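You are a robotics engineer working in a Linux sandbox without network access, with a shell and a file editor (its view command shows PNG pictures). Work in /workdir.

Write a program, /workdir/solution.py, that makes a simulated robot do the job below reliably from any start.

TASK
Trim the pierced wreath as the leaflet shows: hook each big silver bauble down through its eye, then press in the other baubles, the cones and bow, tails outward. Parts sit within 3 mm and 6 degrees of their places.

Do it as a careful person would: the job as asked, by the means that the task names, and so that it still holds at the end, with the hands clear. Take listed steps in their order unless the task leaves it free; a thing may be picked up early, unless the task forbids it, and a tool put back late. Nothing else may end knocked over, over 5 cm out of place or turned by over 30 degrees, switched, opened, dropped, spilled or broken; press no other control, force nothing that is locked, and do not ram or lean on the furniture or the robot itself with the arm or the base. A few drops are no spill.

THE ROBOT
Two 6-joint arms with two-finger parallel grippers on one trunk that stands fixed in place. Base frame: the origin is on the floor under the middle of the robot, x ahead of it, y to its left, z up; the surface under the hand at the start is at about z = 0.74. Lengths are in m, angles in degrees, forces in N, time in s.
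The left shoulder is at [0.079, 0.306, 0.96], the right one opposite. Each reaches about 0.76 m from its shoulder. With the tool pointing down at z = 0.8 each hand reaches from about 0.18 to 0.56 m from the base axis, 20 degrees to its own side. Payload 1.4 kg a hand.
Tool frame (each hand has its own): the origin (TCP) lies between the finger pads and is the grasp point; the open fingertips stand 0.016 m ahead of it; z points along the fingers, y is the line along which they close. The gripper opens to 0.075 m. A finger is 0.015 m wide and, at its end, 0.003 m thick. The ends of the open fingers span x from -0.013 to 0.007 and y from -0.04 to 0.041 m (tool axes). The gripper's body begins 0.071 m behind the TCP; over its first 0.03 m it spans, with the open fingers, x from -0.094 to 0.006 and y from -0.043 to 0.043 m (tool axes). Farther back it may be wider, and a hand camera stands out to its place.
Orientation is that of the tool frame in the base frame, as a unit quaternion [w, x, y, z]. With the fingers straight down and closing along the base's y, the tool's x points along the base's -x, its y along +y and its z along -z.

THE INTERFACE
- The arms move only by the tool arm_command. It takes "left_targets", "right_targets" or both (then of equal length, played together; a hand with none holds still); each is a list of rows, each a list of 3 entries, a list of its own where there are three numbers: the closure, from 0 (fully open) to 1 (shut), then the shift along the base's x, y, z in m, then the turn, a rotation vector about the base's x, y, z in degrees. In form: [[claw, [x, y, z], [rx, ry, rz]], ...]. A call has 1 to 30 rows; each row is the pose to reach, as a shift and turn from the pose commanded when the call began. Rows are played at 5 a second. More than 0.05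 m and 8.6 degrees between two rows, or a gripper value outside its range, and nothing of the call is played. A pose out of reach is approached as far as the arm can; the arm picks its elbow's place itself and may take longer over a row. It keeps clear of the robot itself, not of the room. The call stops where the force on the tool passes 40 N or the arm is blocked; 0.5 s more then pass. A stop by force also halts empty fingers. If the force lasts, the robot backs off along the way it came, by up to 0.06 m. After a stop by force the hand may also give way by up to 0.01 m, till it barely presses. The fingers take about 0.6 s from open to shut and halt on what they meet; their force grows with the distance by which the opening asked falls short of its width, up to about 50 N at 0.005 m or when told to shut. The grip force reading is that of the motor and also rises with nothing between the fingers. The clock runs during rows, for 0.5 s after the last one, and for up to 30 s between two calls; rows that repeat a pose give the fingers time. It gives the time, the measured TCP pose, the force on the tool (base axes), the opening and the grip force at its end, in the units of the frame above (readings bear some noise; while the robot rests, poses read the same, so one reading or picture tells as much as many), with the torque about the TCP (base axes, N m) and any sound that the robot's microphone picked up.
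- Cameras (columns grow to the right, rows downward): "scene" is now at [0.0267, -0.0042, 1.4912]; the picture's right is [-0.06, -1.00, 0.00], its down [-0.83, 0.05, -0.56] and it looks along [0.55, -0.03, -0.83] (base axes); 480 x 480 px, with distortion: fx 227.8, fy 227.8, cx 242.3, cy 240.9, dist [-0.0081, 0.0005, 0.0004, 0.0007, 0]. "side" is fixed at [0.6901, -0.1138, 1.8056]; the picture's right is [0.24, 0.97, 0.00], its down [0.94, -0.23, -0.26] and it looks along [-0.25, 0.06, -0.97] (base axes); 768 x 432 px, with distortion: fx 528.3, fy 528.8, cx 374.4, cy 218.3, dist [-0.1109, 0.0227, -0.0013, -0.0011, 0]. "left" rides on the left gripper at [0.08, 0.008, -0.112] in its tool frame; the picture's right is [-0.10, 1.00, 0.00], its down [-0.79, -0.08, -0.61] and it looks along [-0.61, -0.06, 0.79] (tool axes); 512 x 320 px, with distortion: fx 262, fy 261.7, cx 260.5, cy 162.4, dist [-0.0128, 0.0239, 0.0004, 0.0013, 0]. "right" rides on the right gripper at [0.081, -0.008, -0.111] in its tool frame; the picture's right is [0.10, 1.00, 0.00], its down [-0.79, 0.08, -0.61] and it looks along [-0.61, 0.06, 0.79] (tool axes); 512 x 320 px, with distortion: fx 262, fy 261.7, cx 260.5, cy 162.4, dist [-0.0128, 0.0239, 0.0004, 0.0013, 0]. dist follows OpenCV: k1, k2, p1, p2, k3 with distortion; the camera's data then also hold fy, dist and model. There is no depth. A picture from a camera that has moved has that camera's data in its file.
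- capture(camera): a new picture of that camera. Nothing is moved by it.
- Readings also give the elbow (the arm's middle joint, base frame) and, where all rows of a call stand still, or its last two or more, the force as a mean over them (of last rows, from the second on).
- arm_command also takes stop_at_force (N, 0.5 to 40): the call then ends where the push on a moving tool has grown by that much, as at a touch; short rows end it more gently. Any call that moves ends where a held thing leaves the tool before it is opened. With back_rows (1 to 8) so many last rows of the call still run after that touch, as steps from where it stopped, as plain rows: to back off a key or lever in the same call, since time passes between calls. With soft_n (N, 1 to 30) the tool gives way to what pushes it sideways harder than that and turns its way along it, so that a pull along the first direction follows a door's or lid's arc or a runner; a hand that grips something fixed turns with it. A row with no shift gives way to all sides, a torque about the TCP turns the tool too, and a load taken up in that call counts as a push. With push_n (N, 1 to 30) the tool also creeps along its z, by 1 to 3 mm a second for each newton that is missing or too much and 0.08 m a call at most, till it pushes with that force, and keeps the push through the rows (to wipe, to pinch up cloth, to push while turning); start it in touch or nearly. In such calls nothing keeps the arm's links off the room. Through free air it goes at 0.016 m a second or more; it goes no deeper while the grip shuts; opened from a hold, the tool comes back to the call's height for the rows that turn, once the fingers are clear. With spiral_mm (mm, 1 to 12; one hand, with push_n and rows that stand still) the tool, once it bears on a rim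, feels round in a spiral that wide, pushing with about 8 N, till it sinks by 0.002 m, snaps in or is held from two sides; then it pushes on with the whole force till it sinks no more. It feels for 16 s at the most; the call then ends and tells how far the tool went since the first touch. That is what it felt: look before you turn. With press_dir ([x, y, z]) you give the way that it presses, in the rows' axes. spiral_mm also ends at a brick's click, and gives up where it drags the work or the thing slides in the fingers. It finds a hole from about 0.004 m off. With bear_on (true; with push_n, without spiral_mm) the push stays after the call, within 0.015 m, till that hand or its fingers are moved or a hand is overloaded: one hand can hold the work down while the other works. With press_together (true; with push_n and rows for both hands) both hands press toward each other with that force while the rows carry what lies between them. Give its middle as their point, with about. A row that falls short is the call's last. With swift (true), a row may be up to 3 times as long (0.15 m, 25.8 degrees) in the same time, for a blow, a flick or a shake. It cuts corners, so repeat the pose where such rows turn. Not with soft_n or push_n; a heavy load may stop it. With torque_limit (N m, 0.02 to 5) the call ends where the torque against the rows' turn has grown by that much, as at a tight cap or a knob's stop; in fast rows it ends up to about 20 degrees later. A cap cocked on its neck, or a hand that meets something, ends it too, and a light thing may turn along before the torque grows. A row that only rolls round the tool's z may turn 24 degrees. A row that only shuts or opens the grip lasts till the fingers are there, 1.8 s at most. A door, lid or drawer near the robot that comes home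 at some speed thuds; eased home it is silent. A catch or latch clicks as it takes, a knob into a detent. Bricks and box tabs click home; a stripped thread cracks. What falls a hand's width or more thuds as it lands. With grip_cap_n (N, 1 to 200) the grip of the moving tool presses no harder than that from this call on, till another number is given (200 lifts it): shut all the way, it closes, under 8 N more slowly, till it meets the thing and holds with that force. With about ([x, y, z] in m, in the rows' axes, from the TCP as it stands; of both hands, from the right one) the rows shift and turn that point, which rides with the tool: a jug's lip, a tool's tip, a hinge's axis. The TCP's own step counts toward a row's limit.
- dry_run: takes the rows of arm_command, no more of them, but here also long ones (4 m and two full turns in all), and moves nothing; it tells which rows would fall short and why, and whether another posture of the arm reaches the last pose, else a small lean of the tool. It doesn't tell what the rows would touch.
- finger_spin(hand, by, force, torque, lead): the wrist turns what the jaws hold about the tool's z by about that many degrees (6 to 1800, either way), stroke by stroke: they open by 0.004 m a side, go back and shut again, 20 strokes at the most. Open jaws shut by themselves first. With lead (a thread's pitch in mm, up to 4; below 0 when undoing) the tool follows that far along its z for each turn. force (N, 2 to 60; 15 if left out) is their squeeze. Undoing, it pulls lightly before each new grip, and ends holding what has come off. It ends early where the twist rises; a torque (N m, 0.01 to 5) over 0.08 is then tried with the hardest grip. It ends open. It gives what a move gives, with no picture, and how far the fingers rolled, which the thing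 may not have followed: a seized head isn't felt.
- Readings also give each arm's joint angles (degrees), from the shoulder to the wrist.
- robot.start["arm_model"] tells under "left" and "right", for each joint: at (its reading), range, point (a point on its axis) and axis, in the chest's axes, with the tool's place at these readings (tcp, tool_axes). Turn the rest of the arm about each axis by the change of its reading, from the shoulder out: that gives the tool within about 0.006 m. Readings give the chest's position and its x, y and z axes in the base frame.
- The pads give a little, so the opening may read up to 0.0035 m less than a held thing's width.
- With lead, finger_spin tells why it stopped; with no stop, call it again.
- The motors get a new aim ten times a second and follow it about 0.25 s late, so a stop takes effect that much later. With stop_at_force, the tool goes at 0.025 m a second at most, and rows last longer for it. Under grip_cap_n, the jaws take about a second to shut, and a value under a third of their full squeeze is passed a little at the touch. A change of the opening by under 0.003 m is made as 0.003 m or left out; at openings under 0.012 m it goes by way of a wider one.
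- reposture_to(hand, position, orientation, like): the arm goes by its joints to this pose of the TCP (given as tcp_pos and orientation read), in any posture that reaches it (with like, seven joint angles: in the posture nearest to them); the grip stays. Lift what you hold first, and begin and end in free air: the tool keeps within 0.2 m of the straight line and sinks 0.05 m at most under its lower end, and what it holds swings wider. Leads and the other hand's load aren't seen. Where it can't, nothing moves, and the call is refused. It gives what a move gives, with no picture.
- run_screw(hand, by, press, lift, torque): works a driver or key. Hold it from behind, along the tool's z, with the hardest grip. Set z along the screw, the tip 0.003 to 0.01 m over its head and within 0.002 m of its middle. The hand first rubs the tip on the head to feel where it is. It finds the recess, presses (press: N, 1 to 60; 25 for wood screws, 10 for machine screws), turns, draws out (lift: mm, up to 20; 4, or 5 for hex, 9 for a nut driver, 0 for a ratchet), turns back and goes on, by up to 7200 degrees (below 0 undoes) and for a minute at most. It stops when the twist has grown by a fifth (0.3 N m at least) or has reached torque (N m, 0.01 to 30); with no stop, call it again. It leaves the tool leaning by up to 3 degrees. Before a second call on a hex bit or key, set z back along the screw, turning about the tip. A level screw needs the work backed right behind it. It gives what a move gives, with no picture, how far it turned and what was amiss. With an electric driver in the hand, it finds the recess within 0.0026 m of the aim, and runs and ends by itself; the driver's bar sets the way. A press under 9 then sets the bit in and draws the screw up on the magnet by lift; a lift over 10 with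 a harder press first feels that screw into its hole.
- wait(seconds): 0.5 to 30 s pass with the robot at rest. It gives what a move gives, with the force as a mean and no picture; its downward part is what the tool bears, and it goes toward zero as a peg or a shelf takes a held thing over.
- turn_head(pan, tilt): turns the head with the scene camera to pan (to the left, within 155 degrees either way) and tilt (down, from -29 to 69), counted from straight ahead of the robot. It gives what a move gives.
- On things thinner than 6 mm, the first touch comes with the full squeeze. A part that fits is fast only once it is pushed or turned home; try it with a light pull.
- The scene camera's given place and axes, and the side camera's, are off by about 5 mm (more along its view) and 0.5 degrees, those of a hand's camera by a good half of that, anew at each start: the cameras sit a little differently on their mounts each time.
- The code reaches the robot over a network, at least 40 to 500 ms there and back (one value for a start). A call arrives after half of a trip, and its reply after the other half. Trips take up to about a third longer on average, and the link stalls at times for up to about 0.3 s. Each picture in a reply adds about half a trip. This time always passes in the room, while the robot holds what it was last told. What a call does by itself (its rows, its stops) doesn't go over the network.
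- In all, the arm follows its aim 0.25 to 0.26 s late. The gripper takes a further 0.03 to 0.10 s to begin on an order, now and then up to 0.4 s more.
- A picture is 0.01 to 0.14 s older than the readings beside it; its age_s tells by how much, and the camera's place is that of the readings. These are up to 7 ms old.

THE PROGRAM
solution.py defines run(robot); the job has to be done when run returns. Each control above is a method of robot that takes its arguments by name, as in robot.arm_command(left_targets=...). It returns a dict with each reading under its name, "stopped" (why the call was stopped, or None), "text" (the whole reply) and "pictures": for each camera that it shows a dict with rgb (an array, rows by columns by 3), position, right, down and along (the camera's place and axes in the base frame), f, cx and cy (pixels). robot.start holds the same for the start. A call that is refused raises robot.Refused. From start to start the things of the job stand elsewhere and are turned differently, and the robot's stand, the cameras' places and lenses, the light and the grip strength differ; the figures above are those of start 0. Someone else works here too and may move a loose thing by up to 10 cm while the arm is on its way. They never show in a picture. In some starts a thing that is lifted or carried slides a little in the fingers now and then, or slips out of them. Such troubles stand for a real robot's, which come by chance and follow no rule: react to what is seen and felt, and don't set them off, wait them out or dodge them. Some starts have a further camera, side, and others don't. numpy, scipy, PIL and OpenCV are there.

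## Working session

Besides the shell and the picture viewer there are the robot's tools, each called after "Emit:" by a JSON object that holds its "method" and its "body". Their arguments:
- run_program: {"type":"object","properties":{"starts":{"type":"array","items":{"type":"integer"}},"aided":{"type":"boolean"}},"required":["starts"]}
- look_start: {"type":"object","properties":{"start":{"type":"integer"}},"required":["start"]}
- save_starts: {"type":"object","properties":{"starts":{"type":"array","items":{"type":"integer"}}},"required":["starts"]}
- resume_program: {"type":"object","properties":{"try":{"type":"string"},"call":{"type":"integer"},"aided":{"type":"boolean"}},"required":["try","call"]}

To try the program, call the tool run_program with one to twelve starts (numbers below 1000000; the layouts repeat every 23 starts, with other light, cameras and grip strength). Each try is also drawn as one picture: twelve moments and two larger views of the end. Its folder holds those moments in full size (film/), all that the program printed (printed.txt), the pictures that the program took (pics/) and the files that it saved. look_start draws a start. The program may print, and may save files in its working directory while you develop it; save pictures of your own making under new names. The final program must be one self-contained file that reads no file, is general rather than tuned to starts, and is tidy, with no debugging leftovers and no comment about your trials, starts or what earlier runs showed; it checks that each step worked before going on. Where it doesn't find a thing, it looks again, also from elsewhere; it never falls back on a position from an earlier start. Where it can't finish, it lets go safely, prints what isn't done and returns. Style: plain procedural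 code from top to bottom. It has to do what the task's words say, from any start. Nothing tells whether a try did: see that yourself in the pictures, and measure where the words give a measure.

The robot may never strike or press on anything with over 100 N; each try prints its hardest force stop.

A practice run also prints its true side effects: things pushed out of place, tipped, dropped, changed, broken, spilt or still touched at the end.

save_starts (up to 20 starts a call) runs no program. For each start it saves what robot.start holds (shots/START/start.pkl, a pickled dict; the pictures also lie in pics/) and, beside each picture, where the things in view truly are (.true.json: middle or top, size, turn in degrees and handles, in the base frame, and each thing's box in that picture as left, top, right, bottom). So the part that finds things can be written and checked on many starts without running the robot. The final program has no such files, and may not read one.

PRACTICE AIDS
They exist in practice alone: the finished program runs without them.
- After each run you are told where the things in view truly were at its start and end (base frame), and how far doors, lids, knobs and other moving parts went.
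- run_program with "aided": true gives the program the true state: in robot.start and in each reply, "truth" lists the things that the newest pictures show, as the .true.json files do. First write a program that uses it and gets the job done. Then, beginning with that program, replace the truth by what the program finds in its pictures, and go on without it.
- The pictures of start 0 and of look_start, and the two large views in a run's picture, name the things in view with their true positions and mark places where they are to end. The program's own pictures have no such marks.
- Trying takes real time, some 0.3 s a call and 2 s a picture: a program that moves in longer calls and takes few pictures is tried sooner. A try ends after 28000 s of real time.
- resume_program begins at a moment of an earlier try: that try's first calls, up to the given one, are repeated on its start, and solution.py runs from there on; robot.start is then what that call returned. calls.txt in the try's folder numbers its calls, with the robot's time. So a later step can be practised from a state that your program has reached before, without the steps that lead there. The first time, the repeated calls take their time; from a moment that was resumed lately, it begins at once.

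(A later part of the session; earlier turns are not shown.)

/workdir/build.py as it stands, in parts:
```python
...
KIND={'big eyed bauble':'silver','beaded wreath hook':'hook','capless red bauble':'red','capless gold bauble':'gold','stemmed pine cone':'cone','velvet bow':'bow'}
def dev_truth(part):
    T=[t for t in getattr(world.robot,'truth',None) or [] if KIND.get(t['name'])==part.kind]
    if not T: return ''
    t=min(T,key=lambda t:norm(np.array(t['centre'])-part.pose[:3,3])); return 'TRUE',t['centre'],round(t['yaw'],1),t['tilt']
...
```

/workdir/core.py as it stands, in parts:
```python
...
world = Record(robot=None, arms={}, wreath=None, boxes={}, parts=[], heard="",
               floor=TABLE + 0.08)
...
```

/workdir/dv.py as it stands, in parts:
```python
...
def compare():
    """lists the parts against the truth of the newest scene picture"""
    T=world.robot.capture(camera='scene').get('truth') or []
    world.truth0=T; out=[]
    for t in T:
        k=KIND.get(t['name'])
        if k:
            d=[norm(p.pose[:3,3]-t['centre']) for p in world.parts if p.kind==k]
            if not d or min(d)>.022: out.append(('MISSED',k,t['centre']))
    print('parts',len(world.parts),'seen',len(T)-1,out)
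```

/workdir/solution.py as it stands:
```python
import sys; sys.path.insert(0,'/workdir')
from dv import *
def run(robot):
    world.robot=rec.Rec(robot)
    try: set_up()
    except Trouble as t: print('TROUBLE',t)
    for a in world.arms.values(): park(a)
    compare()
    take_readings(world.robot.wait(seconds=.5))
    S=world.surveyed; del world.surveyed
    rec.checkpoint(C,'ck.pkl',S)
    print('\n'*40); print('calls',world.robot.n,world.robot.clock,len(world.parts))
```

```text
truly, at the end (base frame, m): pierced wreath middle [0.467, -0.063, 0.756], turned -90.0 degrees; big eyed bauble middle [0.348, 0.285, 0.786], turned -151.0 degrees; big eyed bauble middle [0.423, 0.283, 0.786], turned -151.0 degrees; big eyed bauble middle [0.498, 0.281, 0.786], turned -151.0 degrees; beaded wreath hook middle [0.278, 0.158, 0.744], turned -163.0 degrees; capless red bauble middle [0.275, -0.333, 0.758], turned -96.0 degrees; capless gold bauble middle [0.33, -0.389, 0.782], turned -90.0 degrees; beaded wreath hook middle [0.266, -0.022, 0.744], turned -179.0 degrees; capless red bauble middle [0.368, -0.215, 0.764], turned 77.0 degrees; capless gold bauble middle [0.476, -0.476, 0.758], turned -5.0 degrees; beaded wreath hook middle [0.59, 0.168, 0.744], turned 81.0 degrees; capless red bauble middle [0.592, -0.461, 0.758], turned -45.0 degrees; capless gold bauble middle [0.272, -0.458, 0.758], turned 166.0 degrees; stemmed pine cone middle [0.375, -0.486, 0.753], turned 125.0 degrees; stemmed pine cone middle [0.657, -0.372, 0.753], turned 60.0 degrees; velvet bow middle [0.56, -0.353, 0.77], turned -90.0 degrees
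  candidate red [ 590.3  -458.19  758.54] 1.24 3 True
  candidate red [ 275.22 -330.07  761.72] 1.21 2 True
  candidate red [ 367.9  -218.97  758.38] 1.01 1 True
  candidate red [ 574.25 -368.37  785.03] 0.51 0 True
  candidate red [ 579.12 -333.66  776.4 ] 0.48 0 True
  candidate red [ 549.24 -331.12  780.97] 0.34 0 True
  candidate red [ 296.55 -357.01  794.34] 0.29 0 True
  candidate gold [ 472.14 -476.37  759.88] 1.24 3 True
  candidate gold [ 329.48 -389.65  787.98] 1.23 2 True
  candidate gold [ 275.38 -460.16  760.25] 1.23 1 True
  candidate gold [ 566.69 -179.34  758.42] 0.44 0 True
  candidate gold [ 210.11 -231.93  796.63] 0.22 0 True
  candidate gold [ 211.78 -144.21  806.7 ] 0.15 0 True
  candidate gold [538.1  -87.56 756.58] 0.14 0 True
  candidate bow [ 568.   -352.64  777.17] 0.97 1 True
  candidate bow [713.23  79.06 767.56] 0.37 0 True
  candidate bow [710.92 -46.37 772.52] 0.25 0 True
  candidate bow [ 339.87 -121.34  802.04] 0.20 0 True
  candidate bow [ 691.95 -197.79  765.96] 0.12 0 True
  candidate silver [502.41 275.38 788.92] 1.14 3 True
  candidate silver [352.27 279.17 790.25] 1.10 2 True
  candidate silver [426.07 277.15 783.75] 0.93 1 True
  candidate silver [681.99 123.62 769.21] 0.69 1 True
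  candidate silver [470.04 497.85 789.47] 0.67 1 True
  candidate silver [ 374.93 -569.73  767.41] 0.66 1 True
  candidate silver [217.22 165.18 772.99] 0.57 1 True
  candidate cone [ 379.47 -485.23  750.91] 1.27 2 True
  candidate cone [ 661.83 -375.43  753.79] 0.86 1 True
  candidate cone [ 648.82 -364.65  774.72] 0.81 1 True
  candidate cone [ 628.26 -388.35  791.18] 0.61 1 True
  candidate cone [ 181.86 -519.66  764.91] 0.38 1 True
  candidate cone [216.15 -52.74 768.88] 0.27 1 True
  candidate hook [606.03 167.23 743.63] 1.21 3 True
  candidate hook [265.62  -3.97 742.79] 1.05 2 True
  candidate hook [605.7  167.29 744.74] 0.97 1 False
  candidate hook [271.57 174.04 740.21] 0.85 1 True
  candidate hook [284.01  22.05 795.54] 0.57 0 True
  candidate hook [283.05 -29.75 785.54] 0.50 0 True
  candidate hook [288.31  28.24 807.54] 0.49 0 True
  examine silver [427.33 276.39 790.11] z [0.01 0.   1.  ] [128.  23.  32.] [133.  29.  42.] ('TRUE', [0.423, 0.283, 0.786], -151.0, 114)
  examine cone [ 661.45 -375.45  752.63] z [ 0.86 -0.51  0.  ] [107.  55.] [151.  55.] ('TRUE', [0.657, -0.372, 0.753], 60.0, 90)
parts 15 seen 15 []









































calls 161 371.5 15

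start 8: the program ran to its end; ended at 298 s after 148 calls; force stops 0; side effects: none; picture: runs/030_start8/film.png
truly, at the start (base frame, m): pierced wreath middle [0.517, 0.037, 0.756], turned -90.0 degrees; big eyed bauble middle [0.396, 0.36, 0.786], turned -149.0 degrees; big eyed bauble middle [0.471, 0.36, 0.786], turned -149.0 degrees; big eyed bauble middle [0.546, 0.36, 0.786], turned -149.0 degrees; beaded wreath hook middle [0.674, 0.254, 0.744], turned -96.0 degrees; capless red bauble middle [0.38, -0.216, 0.782], turned -90.0 degrees; capless gold bauble middle [0.379, -0.348, 0.76], turned 40.0 degrees; beaded wreath hook middle [0.357, 0.241, 0.744], turned 67.0 degrees; capless red bauble middle [0.689, -0.247, 0.758], turned 93.0 degrees; capless gold bauble middle [0.442, -0.288, 0.782], turned -90.0 degrees; beaded wreath hook middle [0.332, 0.327, 0.744], turned -23.0 degrees; capless red bauble middle [0.529, -0.358, 0.758], turned -163.0 degrees; capless gold bauble middle [0.452, -0.379, 0.758], turned -91.0 degrees; stemmed pine cone middle [0.605, -0.165, 0.753], turned -104.0 degrees; stemmed pine cone middle [0.644, -0.395, 0.753], turned 145.0 degrees; velvet bow middle [0.61, -0.252, 0.77], turned -90.0 degrees
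truly, at the end (base frame, m): pierced wreath middle [0.517, 0.037, 0.756], turned -90.0 degrees; big eyed bauble middle [0.396, 0.36, 0.786], turned -149.0 degrees; big eyed bauble middle [0.471, 0.36, 0.786], turned -149.0 degrees; big eyed bauble middle [0.546, 0.36, 0.786], turned -149.0 degrees; beaded wreath hook middle [0.674, 0.254, 0.744], turned -96.0 degrees; capless red bauble middle [0.38, -0.216, 0.782], turned -90.0 degrees; capless gold bauble middle [0.379, -0.348, 0.76], turned 40.0 degrees; beaded wreath hook middle [0.357, 0.241, 0.744], turned 67.0 degrees; capless red bauble middle [0.689, -0.247, 0.758], turned 93.0 degrees; capless gold bauble middle [0.442, -0.288, 0.782], turned -90.0 degrees; beaded wreath hook middle [0.332, 0.327, 0.744], turned -23.0 degrees; capless red bauble middle [0.529, -0.358, 0.758], turned -163.0 degrees; capless gold bauble middle [0.452, -0.379, 0.758], turned -91.0 degrees; stemmed pine cone middle [0.605, -0.165, 0.753], turned -104.0 degrees; stemmed pine cone middle [0.644, -0.395, 0.753], turned 145.0 degrees; velvet bow middle [0.61, -0.252, 0.77], turned -90.0 degrees
  candidate red [ 530.68 -361.25  762.65] 1.29 3 True
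  candidate red [ 377.71 -218.58  786.49] 1.22 2 True
  candidate red [ 689.71 -256.72  759.54] 1.18 1 True
  candidate red [ 621.58 -278.88  771.88] 0.61 0 True
  candidate red [ 631.15 -230.37  767.27] 0.58 0 True
  candidate red [ 592.35 -283.91  779.14] 0.28 0 True
  candidate red [ 591.65 -236.47  770.05] 0.19 0 True
  candidate gold [ 439.87 -291.63  783.9 ] 1.17 3 True
  candidate gold [ 372.8  -355.48  759.23] 1.10 2 True
  candidate gold [ 449.19 -378.54  760.85] 1.07 1 True
  candidate gold [ 449.98 -373.14  770.33] 1.05 0 False
  candidate gold [ 639.85 -390.23  751.67] 0.36 0 True
  candidate gold [ 281.63 -328.5   811.48] 0.35 0 True
  candidate gold [452.82 -99.48 748.42] 0.16 0 True
  candidate bow [ 615.28 -257.15  777.54] 1.04 1 True
  candidate bow [ 615.25 -257.16  777.59] 0.88 0 False
  candidate bow [ 736.39 -132.34  766.19] 0.35 0 True
  candidate bow [746.87 162.19 779.38] 0.29 0 True
  candidate bow [748.83  36.69 779.02] 0.27 0 True
  candidate silver [551.6  351.22 789.97] 1.19 3 True
  candidate silver [476.73 351.81 789.77] 1.10 2 True
  candidate silver [402.29 351.75 789.81] 0.97 1 True
  candidate silver [385.61 286.59 768.69] 0.83 1 True
  candidate silver [523.69 292.71 797.87] 0.67 1 True
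  candidate silver [472.42 285.76 766.86] 0.58 1 True
  candidate silver [484.35 278.23 773.85] 0.47 1 True
  candidate cone [ 645.47 -395.93  753.58] 1.11 2 True
  candidate cone [ 600.62 -167.86  750.29] 0.99 1 True
  candidate cone [268.38 428.31 788.84] 0.47 0 True
  candidate cone [246.6 291.3 791.6] 0.37 0 True
  candidate cone [284.13 278.44 768.95] 0.36 0 True
  candidate cone [ 270.16 -376.08  780.78] 0.32 0 True
  candidate hook [327.11 313.35 744.19] 1.08 3 True
  candidate hook [662.45 252.44 743.42] 0.96 2 True
  candidate hook [372.39 232.86 746.51] 0.87 1 True
  candidate hook [658.46 252.52 746.21] 0.85 0 False
  candidate hook [358.45 247.23 774.19] 0.85 0 True
  candidate hook [314.05 322.18 787.53] 0.45 0 True
  candidate hook [178.59 122.12 788.12] 0.24 0 True
  examine silver [402.32 351.14 790.49] z [-0.01 -0.01  1.  ] [126.  18.  36.] [140.  20.  38.] ('TRUE', [0.396, 0.36, 0.786], -149.0, 114)
parts 15 seen 15 []









































calls 148 297.8 15

start 9: the program ran to its end; ended at 323 s after 127 calls; force stops 0; side effects: none; picture: runs/030_start9/film.png
truly, at the start (base frame, m): pierced wreath middle [0.417, 0.087, 0.756], turned -90.0 degrees; big eyed bauble middle [0.28, 0.414, 0.786], turned -141.0 degrees; big eyed bauble middle [0.354, 0.424, 0.786], turned -141.0 degrees; big eyed bauble middle [0.429, 0.434, 0.786], turned -141.0 degrees; beaded wreath hook middle [0.268, 0.269, 0.744], turned -84.0 degrees; capless red bauble middle [0.228, -0.13, 0.758], turned 89.0 degrees; capless gold bauble middle [0.274, -0.344, 0.758], turned -150.0 degrees; beaded wreath hook middle [0.433, 0.311, 0.744], turned 92.0 degrees; capless red bauble middle [0.342, -0.166, 0.782], turned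 -90.0 degrees; capless gold bauble middle [0.371, -0.305, 0.758], turned 82.0 degrees; beaded wreath hook middle [0.632, 0.469, 0.744], turned 173.0 degrees; capless red bauble middle [0.527, -0.313, 0.758], turned 41.0 degrees; capless gold bauble middle [0.598, -0.238, 0.758], turned -87.0 degrees; stemmed pine cone middle [0.469, -0.117, 0.753], turned -101.0 degrees; stemmed pine cone middle [0.305, -0.115, 0.753], turned -96.0 degrees; velvet bow middle [0.51, -0.203, 0.77], turned -90.0 degrees
truly, at the end (base frame, m): pierced wreath middle [0.417, 0.087, 0.756], turned -90.0 degrees; big eyed bauble middle [0.28, 0.414, 0.786], turned -141.0 degrees; big eyed bauble middle [0.354, 0.424, 0.786], turned -141.0 degrees; big eyed bauble middle [0.429, 0.434, 0.786], turned -141.0 degrees; beaded wreath hook middle [0.268, 0.269, 0.744], turned -84.0 degrees; capless red bauble middle [0.228, -0.13, 0.758], turned 89.0 degrees; capless gold bauble middle [0.274, -0.344, 0.758], turned -150.0 degrees; beaded wreath hook middle [0.433, 0.311, 0.744], turned 92.0 degrees; capless red bauble middle [0.342, -0.166, 0.782], turned -90.0 degrees; capless gold bauble middle [0.371, -0.305, 0.758], turned 82.0 degrees; beaded wreath hook middle [0.632, 0.469, 0.744], turned 173.0 degrees; capless red bauble middle [0.527, -0.313, 0.758], turned 41.0 degrees; capless gold bauble middle [0.598, -0.238, 0.758], turned -87.0 degrees; stemmed pine cone middle [0.469, -0.117, 0.753], turned -101.0 degrees; stemmed pine cone middle [0.305, -0.115, 0.753], turned -96.0 degrees; velvet bow middle [0.51, -0.203, 0.77], turned -90.0 degrees
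ate red [ 223.34 -135.12  758.71] 1.24 2 True
  candidate red [ 340.24 -166.89  785.09] 1.07 1 True
  candidate red [ 517.72 -206.13  806.81] 0.44 0 True
  candidate red [ 527.94 -170.97  776.68] 0.42 0 True
  candidate red [ 523.32 -225.1   794.5 ] 0.42 0 True
  candidate red [644.19  88.81 790.63] 0.36 0 True
  candidate gold [ 276.36 -341.7   760.57] 1.28 3 True
  candidate gold [ 369.43 -309.61  761.38] 1.14 2 True
  candidate gold [ 276.18 -341.84  760.57] 1.00 1 False
  candidate gold [ 597.17 -235.22  760.25] 0.99 1 True
  candidate gold [ 599.64 -236.5   755.67] 0.99 0 False
  candidate gold [519.9  -26.53 742.16] 0.29 0 True
  candidate gold [360.08 -51.9  756.72] 0.19 0 True
  candidate bow [ 515.64 -202.    777.99] 1.14 1 True
  candidate bow [648.29  99.58 764.42] 0.47 0 True
  candidate bow [629.59 237.11 778.31] 0.29 0 True
  candidate bow [634.61 -40.46 766.46] 0.14 0 True
  candidate bow [759.23 658.42 820.82] 0.09 0 True
  candidate silver [281.77 408.97 789.15] 1.22 3 True
  candidate silver [431.01 428.48 789.04] 1.07 2 True
  candidate silver [356.61 419.04 789.56] 1.07 1 True
  candidate silver [610.05 274.64 763.73] 0.74 0 True
  candidate silver [608.37 525.67 791.89] 0.72 0 True
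  candidate silver [414.46 649.25 753.13] 0.64 0 True
  candidate silver [ 360.33 -427.44  771.6 ] 0.63 0 True
  candidate cone [ 298.01 -114.44  750.96] 1.21 2 True
  candidate cone [ 461.99 -115.17  753.78] 1.12 1 True
  candidate cone [ 462.27 -115.14  753.16] 1.08 0 False
  candidate cone [206.14  64.5  809.31] 0.43 0 True
  candidate cone [160.15 -34.57 766.01] 0.42 0 True
  candidate cone [ 183.29 -388.87  807.95] 0.25 0 True
  candidate hook [631.92 488.11 745.22] 0.98 3 True
  candidate hook [249.38 268.44 742.3 ] 0.89 2 True
  candidate hook [249.56 268.62 741.82] 0.71 1 False
  candidate hook [414.65 311.92 745.8 ] 0.65 1 True
  candidate hook [627.85 487.87 756.3 ] 0.60 1 False
  candidate hook [272.74 271.7  780.71] 0.40 1 True
  candidate hook [270.07 272.56 778.42] 0.38 1 True
  examine hook [415.16 310.69 744.3 ] z [-1.   -0.09  0.02] [36. 15.  9.] [75. 18. 10.] ('TRUE', [0.433, 0.311, 0.744], 92.0, 90)
  examine hook [414.52 311.78 744.46] z [-0.99 -0.09  0.06] [62. 30. 21.] [119.  33.  24.] ('TRUE', [0.433, 0.311, 0.744], 92.0, 90)
  examine hook [414.7  311.74 744.21] z [-1.   -0.04  0.02] [88. 46. 29.] [156.  51.  33.] ('TRUE', [0.433, 0.311, 0.744], 92.0, 90)
parts 15 seen 15 []









































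calls 127 323.4 15

start 11: the program ran to its end; ended at 351 s after 134 calls; force stops 0; side effects: none; picture: runs/030_start11/film.png
truly, at the start (base frame, m): pierced wreath middle [0.514, 0.002, 0.756], turned -88.0 degrees; big eyed bauble middle [0.384, 0.325, 0.786], turned -147.0 degrees; big eyed bauble middle [0.459, 0.328, 0.786], turned -147.0 degrees; big eyed bauble middle [0.534, 0.33, 0.786], turned -147.0 degrees; beaded wreath hook middle [0.353, 0.197, 0.744], turned -92.0 degrees; capless red bauble middle [0.376, -0.253, 0.782], turned -89.0 degrees; capless gold bauble middle [0.366, -0.415, 0.758], turned 109.0 degrees; beaded wreath hook middle [0.425, 0.187, 0.744], turned -168.0 degrees; capless red bauble middle [0.756, -0.25, 0.758], turned -175.0 degrees; capless gold bauble middle [0.462, -0.423, 0.758], turned -12.0 degrees; beaded wreath hook middle [0.742, 0.335, 0.744], turned -61.0 degrees; capless red bauble middle [0.661, -0.379, 0.758], turned -2.0 degrees; capless gold bauble middle [0.501, -0.324, 0.782], turned -89.0 degrees; stemmed pine cone middle [0.541, -0.432, 0.753], turned 102.0 degrees; stemmed pine cone middle [0.741, -0.303, 0.753], turned -45.0 degrees; velvet bow middle [0.606, -0.287, 0.77], turned -89.0 degrees
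truly, at the end (base frame, m): pierced wreath middle [0.514, 0.002, 0.756], turned -88.0 degrees; big eyed bauble middle [0.384, 0.325, 0.786], turned -147.0 degrees; big eyed bauble middle [0.459, 0.328, 0.786], turned -147.0 degrees; big eyed bauble middle [0.534, 0.33, 0.786], turned -147.0 degrees; beaded wreath hook middle [0.353, 0.197, 0.744], turned -92.0 degrees; capless red bauble middle [0.375, -0.253, 0.782], turned -90.0 degrees; capless gold bauble middle [0.366, -0.415, 0.758], turned 109.0 degrees; beaded wreath hook middle [0.425, 0.187, 0.744], turned -168.0 degrees; capless red bauble middle [0.756, -0.25, 0.758], turned -175.0 degrees; capless gold bauble middle [0.462, -0.423, 0.758], turned -12.0 degrees; beaded wreath hook middle [0.742, 0.335, 0.744], turned -61.0 degrees; capless red bauble middle [0.677, -0.405, 0.758], turned -45.0 degrees; capless gold bauble middle [0.499, -0.325, 0.782], turned -90.0 degrees; stemmed pine cone middle [0.541, -0.432, 0.753], turned 102.0 degrees; stemmed pine cone middle [0.741, -0.303, 0.753], turned -45.0 degrees; velvet bow middle [0.604, -0.29, 0.77], turned -90.0 degrees
  candidate red [ 375.21 -254.31  787.94] 1.24 3 True
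  candidate red [ 760.4  -253.38  759.54] 1.23 2 True
  candidate red [ 655.7  -382.18  761.46] 1.09 1 True
  candidate red [ 759.94 -253.3   760.2 ] 0.98 0 False
  candidate red [ 633.78 -334.53  758.58] 0.45 0 True
  candidate red [ 618.99 -271.8   785.74] 0.38 0 True
  candidate red [739.88 156.25 787.8 ] 0.38 0 True
  candidate gold [ 455.35 -424.36  759.9 ] 1.23 3 True
  candidate gold [ 365.07 -421.07  760.24] 1.21 2 True
  candidate gold [ 500.7  -326.58  786.24] 1.19 1 True
  candidate gold [ 455.33 -424.36  759.94] 1.00 0 False
  candidate gold [ 373.46 -387.1   798.33] 0.55 0 True
  candidate gold [ 619.29 -113.14  772.17] 0.20 0 True
  candidate gold [ 461.69 -136.1   747.88] 0.18 0 True
  candidate bow [ 609.86 -288.38  783.39] 1.13 1 True
  candidate bow [757.87  22.1  771.37] 0.40 0 True
  candidate bow [756.05 163.02 772.46] 0.38 0 True
  candidate bow [ 743.92 -252.    777.33] 0.21 0 False
  candidate bow [ 737.5  -119.27  763.83] 0.18 0 True
  candidate silver [542.26 322.75 789.39] 1.17 3 True
  candidate silver [391.57 318.56 788.53] 1.16 2 True
  candidate silver [466.86 320.38 789.89] 1.07 1 True
  candidate silver [716.46 428.49 768.22] 0.72 0 True
  candidate silver [570.86 490.66 789.69] 0.72 0 True
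  candidate silver [536.79 584.37 768.37] 0.67 0 True
  candidate silver [552.84 599.01 789.96] 0.65 0 True
  candidate cone [ 543.85 -434.54  751.99] 1.15 2 True
  candidate cone [ 735.36 -310.37  755.32] 0.82 1 True
  candidate cone [ 736.67 -309.58  754.48] 0.75 1 True
  candidate cone [258.2  386.11 782.62] 0.37 1 True
  candidate cone [243.48 275.83 781.78] 0.37 1 True
  candidate cone [ 270.71 -438.05  745.08] 0.32 1 True
  candidate hook [430.75 170.83 741.69] 1.02 3 True
  candidate hook [731.82 326.63 743.76] 1.01 2 True
  candidate hook [339.78 197.8  742.53] 0.95 1 True
  candidate hook [731.46 326.63 744.2 ] 0.83 0 False
  candidate hook [726.55 326.82 752.83] 0.75 0 False
  candidate hook [343.84 206.1  757.72] 0.67 0 True
  candidate hook [340.92 199.05 748.1 ] 0.54 0 False
  examine cone [ 726.25 -286.29  773.47] z [-0.83  0.13  0.54] [18.  8.] [130.  14.] ('TRUE', [0.741, -0.303, 0.753], -45.0, 90)
  examine cone [ 735.54 -310.28  754.67] z [-0.73 -0.68  0.02] [146.  69.] [226.  81.] ('TRUE', [0.741, -0.303, 0.753], -45.0, 90)
parts 15 seen 15 [('MISSED', 'red', [0.677, -0.405, 0.758])]









































calls 134 351.1 15

start 12: the program ran to its end; ended at 311 s after 148 calls; force stops 0; side effects: none; picture: runs/030_start12/film.png
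truly, at the start (base frame, m): pierced wreath middle [0.417, 0.037, 0.756], turned -90.0 degrees; big eyed bauble middle [0.296, 0.36, 0.786], turned -149.0 degrees; big eyed bauble middle [0.371, 0.36, 0.786], turned -149.0 degrees; big eyed bauble middle [0.446, 0.36, 0.786], turned -149.0 degrees; beaded wreath hook middle [0.419, 0.23, 0.744], turned -65.0 degrees; capless red bauble middle [0.253, -0.208, 0.782], turned -86.0 degrees; capless gold bauble middle [0.232, -0.409, 0.758], turned 75.0 degrees; beaded wreath hook middle [0.236, 0.257, 0.744], turned 0.0 degrees; capless red bauble middle [0.375, -0.352, 0.758], turned 87.0 degrees; capless gold bauble middle [0.319, -0.276, 0.782], turned -86.0 degrees; beaded wreath hook middle [0.557, 0.301, 0.744], turned 46.0 degrees; capless red bauble middle [0.377, -0.2, 0.782], turned -86.0 degrees; capless gold bauble middle [0.7, -0.288, 0.758], turned 33.0 degrees; stemmed pine cone middle [0.563, -0.345, 0.753], turned 3.0 degrees; stemmed pine cone middle [0.686, -0.233, 0.753], turned 53.0 degrees; velvet bow middle [0.484, -0.229, 0.77], turned -86.0 degrees
truly, at the end (base frame, m): pierced wreath middle [0.417, 0.037, 0.756], turned -90.0 degrees; big eyed bauble middle [0.296, 0.36, 0.786], turned -149.0 degrees; big eyed bauble middle [0.371, 0.36, 0.786], turned -149.0 degrees; big eyed bauble middle [0.446, 0.36, 0.786], turned -149.0 degrees; beaded wreath hook middle [0.419, 0.23, 0.744], turned -65.0 degrees; capless red bauble middle [0.253, -0.208, 0.782], turned -86.0 degrees; capless gold bauble middle [0.232, -0.409, 0.758], turned 75.0 degrees; beaded wreath hook middle [0.236, 0.257, 0.744], turned 0.0 degrees; capless red bauble middle [0.375, -0.352, 0.758], turned 87.0 degrees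; capless gold bauble middle [0.319, -0.276, 0.782], turned -86.0 degrees; beaded wreath hook middle [0.557, 0.301, 0.744], turned 46.0 degrees; capless red bauble middle [0.377, -0.2, 0.782], turned -86.0 degrees; capless gold bauble middle [0.7, -0.288, 0.758], turned 33.0 degrees; stemmed pine cone middle [0.563, -0.345, 0.753], turned 3.0 degrees; stemmed pine cone middle [0.686, -0.233, 0.753], turned 53.0 degrees; velvet bow middle [0.484, -0.229, 0.77], turned -86.0 degrees
 True
  candidate red [ 500.81 -200.4   769.14] 0.46 0 True
  candidate red [ 497.78 -246.36  809.57] 0.40 0 True
  candidate red [ 465.04 -215.51  768.39] 0.19 0 True
  candidate gold [ 693.6  -286.95  765.07] 1.25 3 True
  candidate gold [ 318.81 -273.84  786.07] 1.18 2 True
  candidate gold [ 231.92 -404.65  758.19] 1.15 1 True
  candidate gold [ 699.88 -286.49  758.26] 1.14 0 False
  candidate gold [359.17 -94.94 750.58] 0.30 0 True
  candidate gold [379.72 189.19 748.56] 0.12 0 True
  candidate gold [525.23 -59.75 748.67] 0.11 0 True
  candidate bow [ 491.33 -226.22  777.62] 1.12 1 True
  candidate bow [619.85 -83.47 773.93] 0.27 0 True
  candidate bow [647.56  66.24 776.22] 0.19 0 True
  candidate bow [638.79 212.9  781.54] 0.13 0 True
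  candidate silver [296.4  356.32 789.79] 1.23 3 True
  candidate silver [447.27 356.22 788.79] 1.09 2 True
  candidate silver [371.9  356.38 790.01] 1.07 1 True
  candidate silver [626.54 258.6  769.1 ] 0.74 0 True
  candidate silver [ 362.48 -458.05  790.67] 0.71 0 True
  candidate silver [616.67 138.06 782.41] 0.68 0 True
  candidate silver [423.95 617.76 765.8 ] 0.58 0 True
  candidate cone [ 562.08 -346.27  756.56] 1.20 2 True
  candidate cone [ 689.41 -233.2   754.44] 1.11 1 True
  candidate cone [ 647.98 -240.86  798.83] 0.74 0 True
  candidate cone [137.62 439.82 790.75] 0.53 0 True
  candidate cone [ 150.91 -182.12  761.3 ] 0.45 0 True
  candidate cone [201.57 427.66 763.97] 0.39 0 True
  candidate hook [230.79 244.5  742.38] 1.01 3 True
  candidate hook [231.18 244.76 743.19] 0.82 2 False
  candidate hook [564.53 296.17 748.92] 0.78 2 True
  candidate hook [567.67 294.51 744.65] 0.77 2 True
  candidate hook [410.93 248.34 777.04] 0.51 2 True
  candidate hook [402.53 226.61 755.24] 0.44 2 True
  examine hook [565.49 295.6  744.46] z [ 0.74 -0.68 -0.03] [79. 31. 18.] [96. 36. 18.] ('TRUE', [0.557, 0.301, 0.744], 46.0, 90)
  examine hook [397.41 232.77 766.47] z [-0.63 -0.08  0.77] [20.  8.  0.] [44.  8.  0.] ('TRUE', [0.419, 0.23, 0.744], -65.0, 90)
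  examine hook [403.32 227.44 744.49] z [-0.91 -0.36  0.21] [21. 12.  0.] [30. 13.  0.] ('TRUE', [0.419, 0.23, 0.744], -65.0, 90)
  examine hook [403.6  227.39 744.  ] z [-0.91 -0.37  0.21] [17. 11.  0.] [28. 12.  0.] ('TRUE', [0.419, 0.23, 0.744], -65.0, 90)
  examine hook [401.97 226.9  745.77] z [-0.92 -0.38 -0.09] [20. 19.  0.] [39. 20.  0.] ('TRUE', [0.419, 0.23, 0.744], -65.0, 90)
parts 15 seen 15 []









































calls 148 311.3 15
```

```bash
cd /workdir && python3 - <<'E'
s=open('build.py').read()
s=s.replace("def dev_truth(part):","""import builtins,os
say=builtins.print
if '/runs/' in os.getcwd() or os.environ.get('QUIET') or not os.getcwd().startswith('/workdir'):
    def print(*a,**k):
        with open('log.txt' if not os.environ.get('QUIET') else '/dev/null','a') as f: builtins.print(*a,**k,file=f)
def dev_truth(part):""")
open('build.py','w').write(s)
s=open('solution.py').read()
s=s.replace("print('\\n'*40); print('calls'","say('calls'")
open('solution.py','w').write(s)
s=open('dv.py').read()
s=s.replace("print('parts',len(world.parts)","say('parts',len(world.parts)")
open('dv.py','w').write(s)
E
python3 build.py; ls runs/030_start11; tail -32 runs/030_start11/calls.txt | cut -c1-150
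```

```text
calls.txt
ck.pkl
film
film.png
pics
printed.txt
solution.py
103 255.3 s arm_command
104 259.4 s arm_command
105 259.7 s capture
106 263.5 s arm_command
107 263.9 s capture
108 266.5 s arm_command
109 266.8 s capture
110 270.2 s arm_command
111 270.6 s capture
112 277.6 s arm_command
113 278.0 s capture
114 285.1 s arm_command
115 287.3 s arm_command
116 287.6 s capture
117 290.9 s arm_command
118 292.2 s arm_command
119 292.5 s capture
120 297.0 s arm_command
121 297.3 s capture
122 302.9 s arm_command
123 303.2 s capture
124 308.6 s arm_command
125 327.6 s arm_command
126 327.9 s capture
127 334.7 s arm_command
128 335.1 s capture
129 342.7 s arm_command
130 343.8 s arm_command
131 344.1 s capture
132 349.4 s arm_command
133 349.7 s capture
134 351.1 s wait
```

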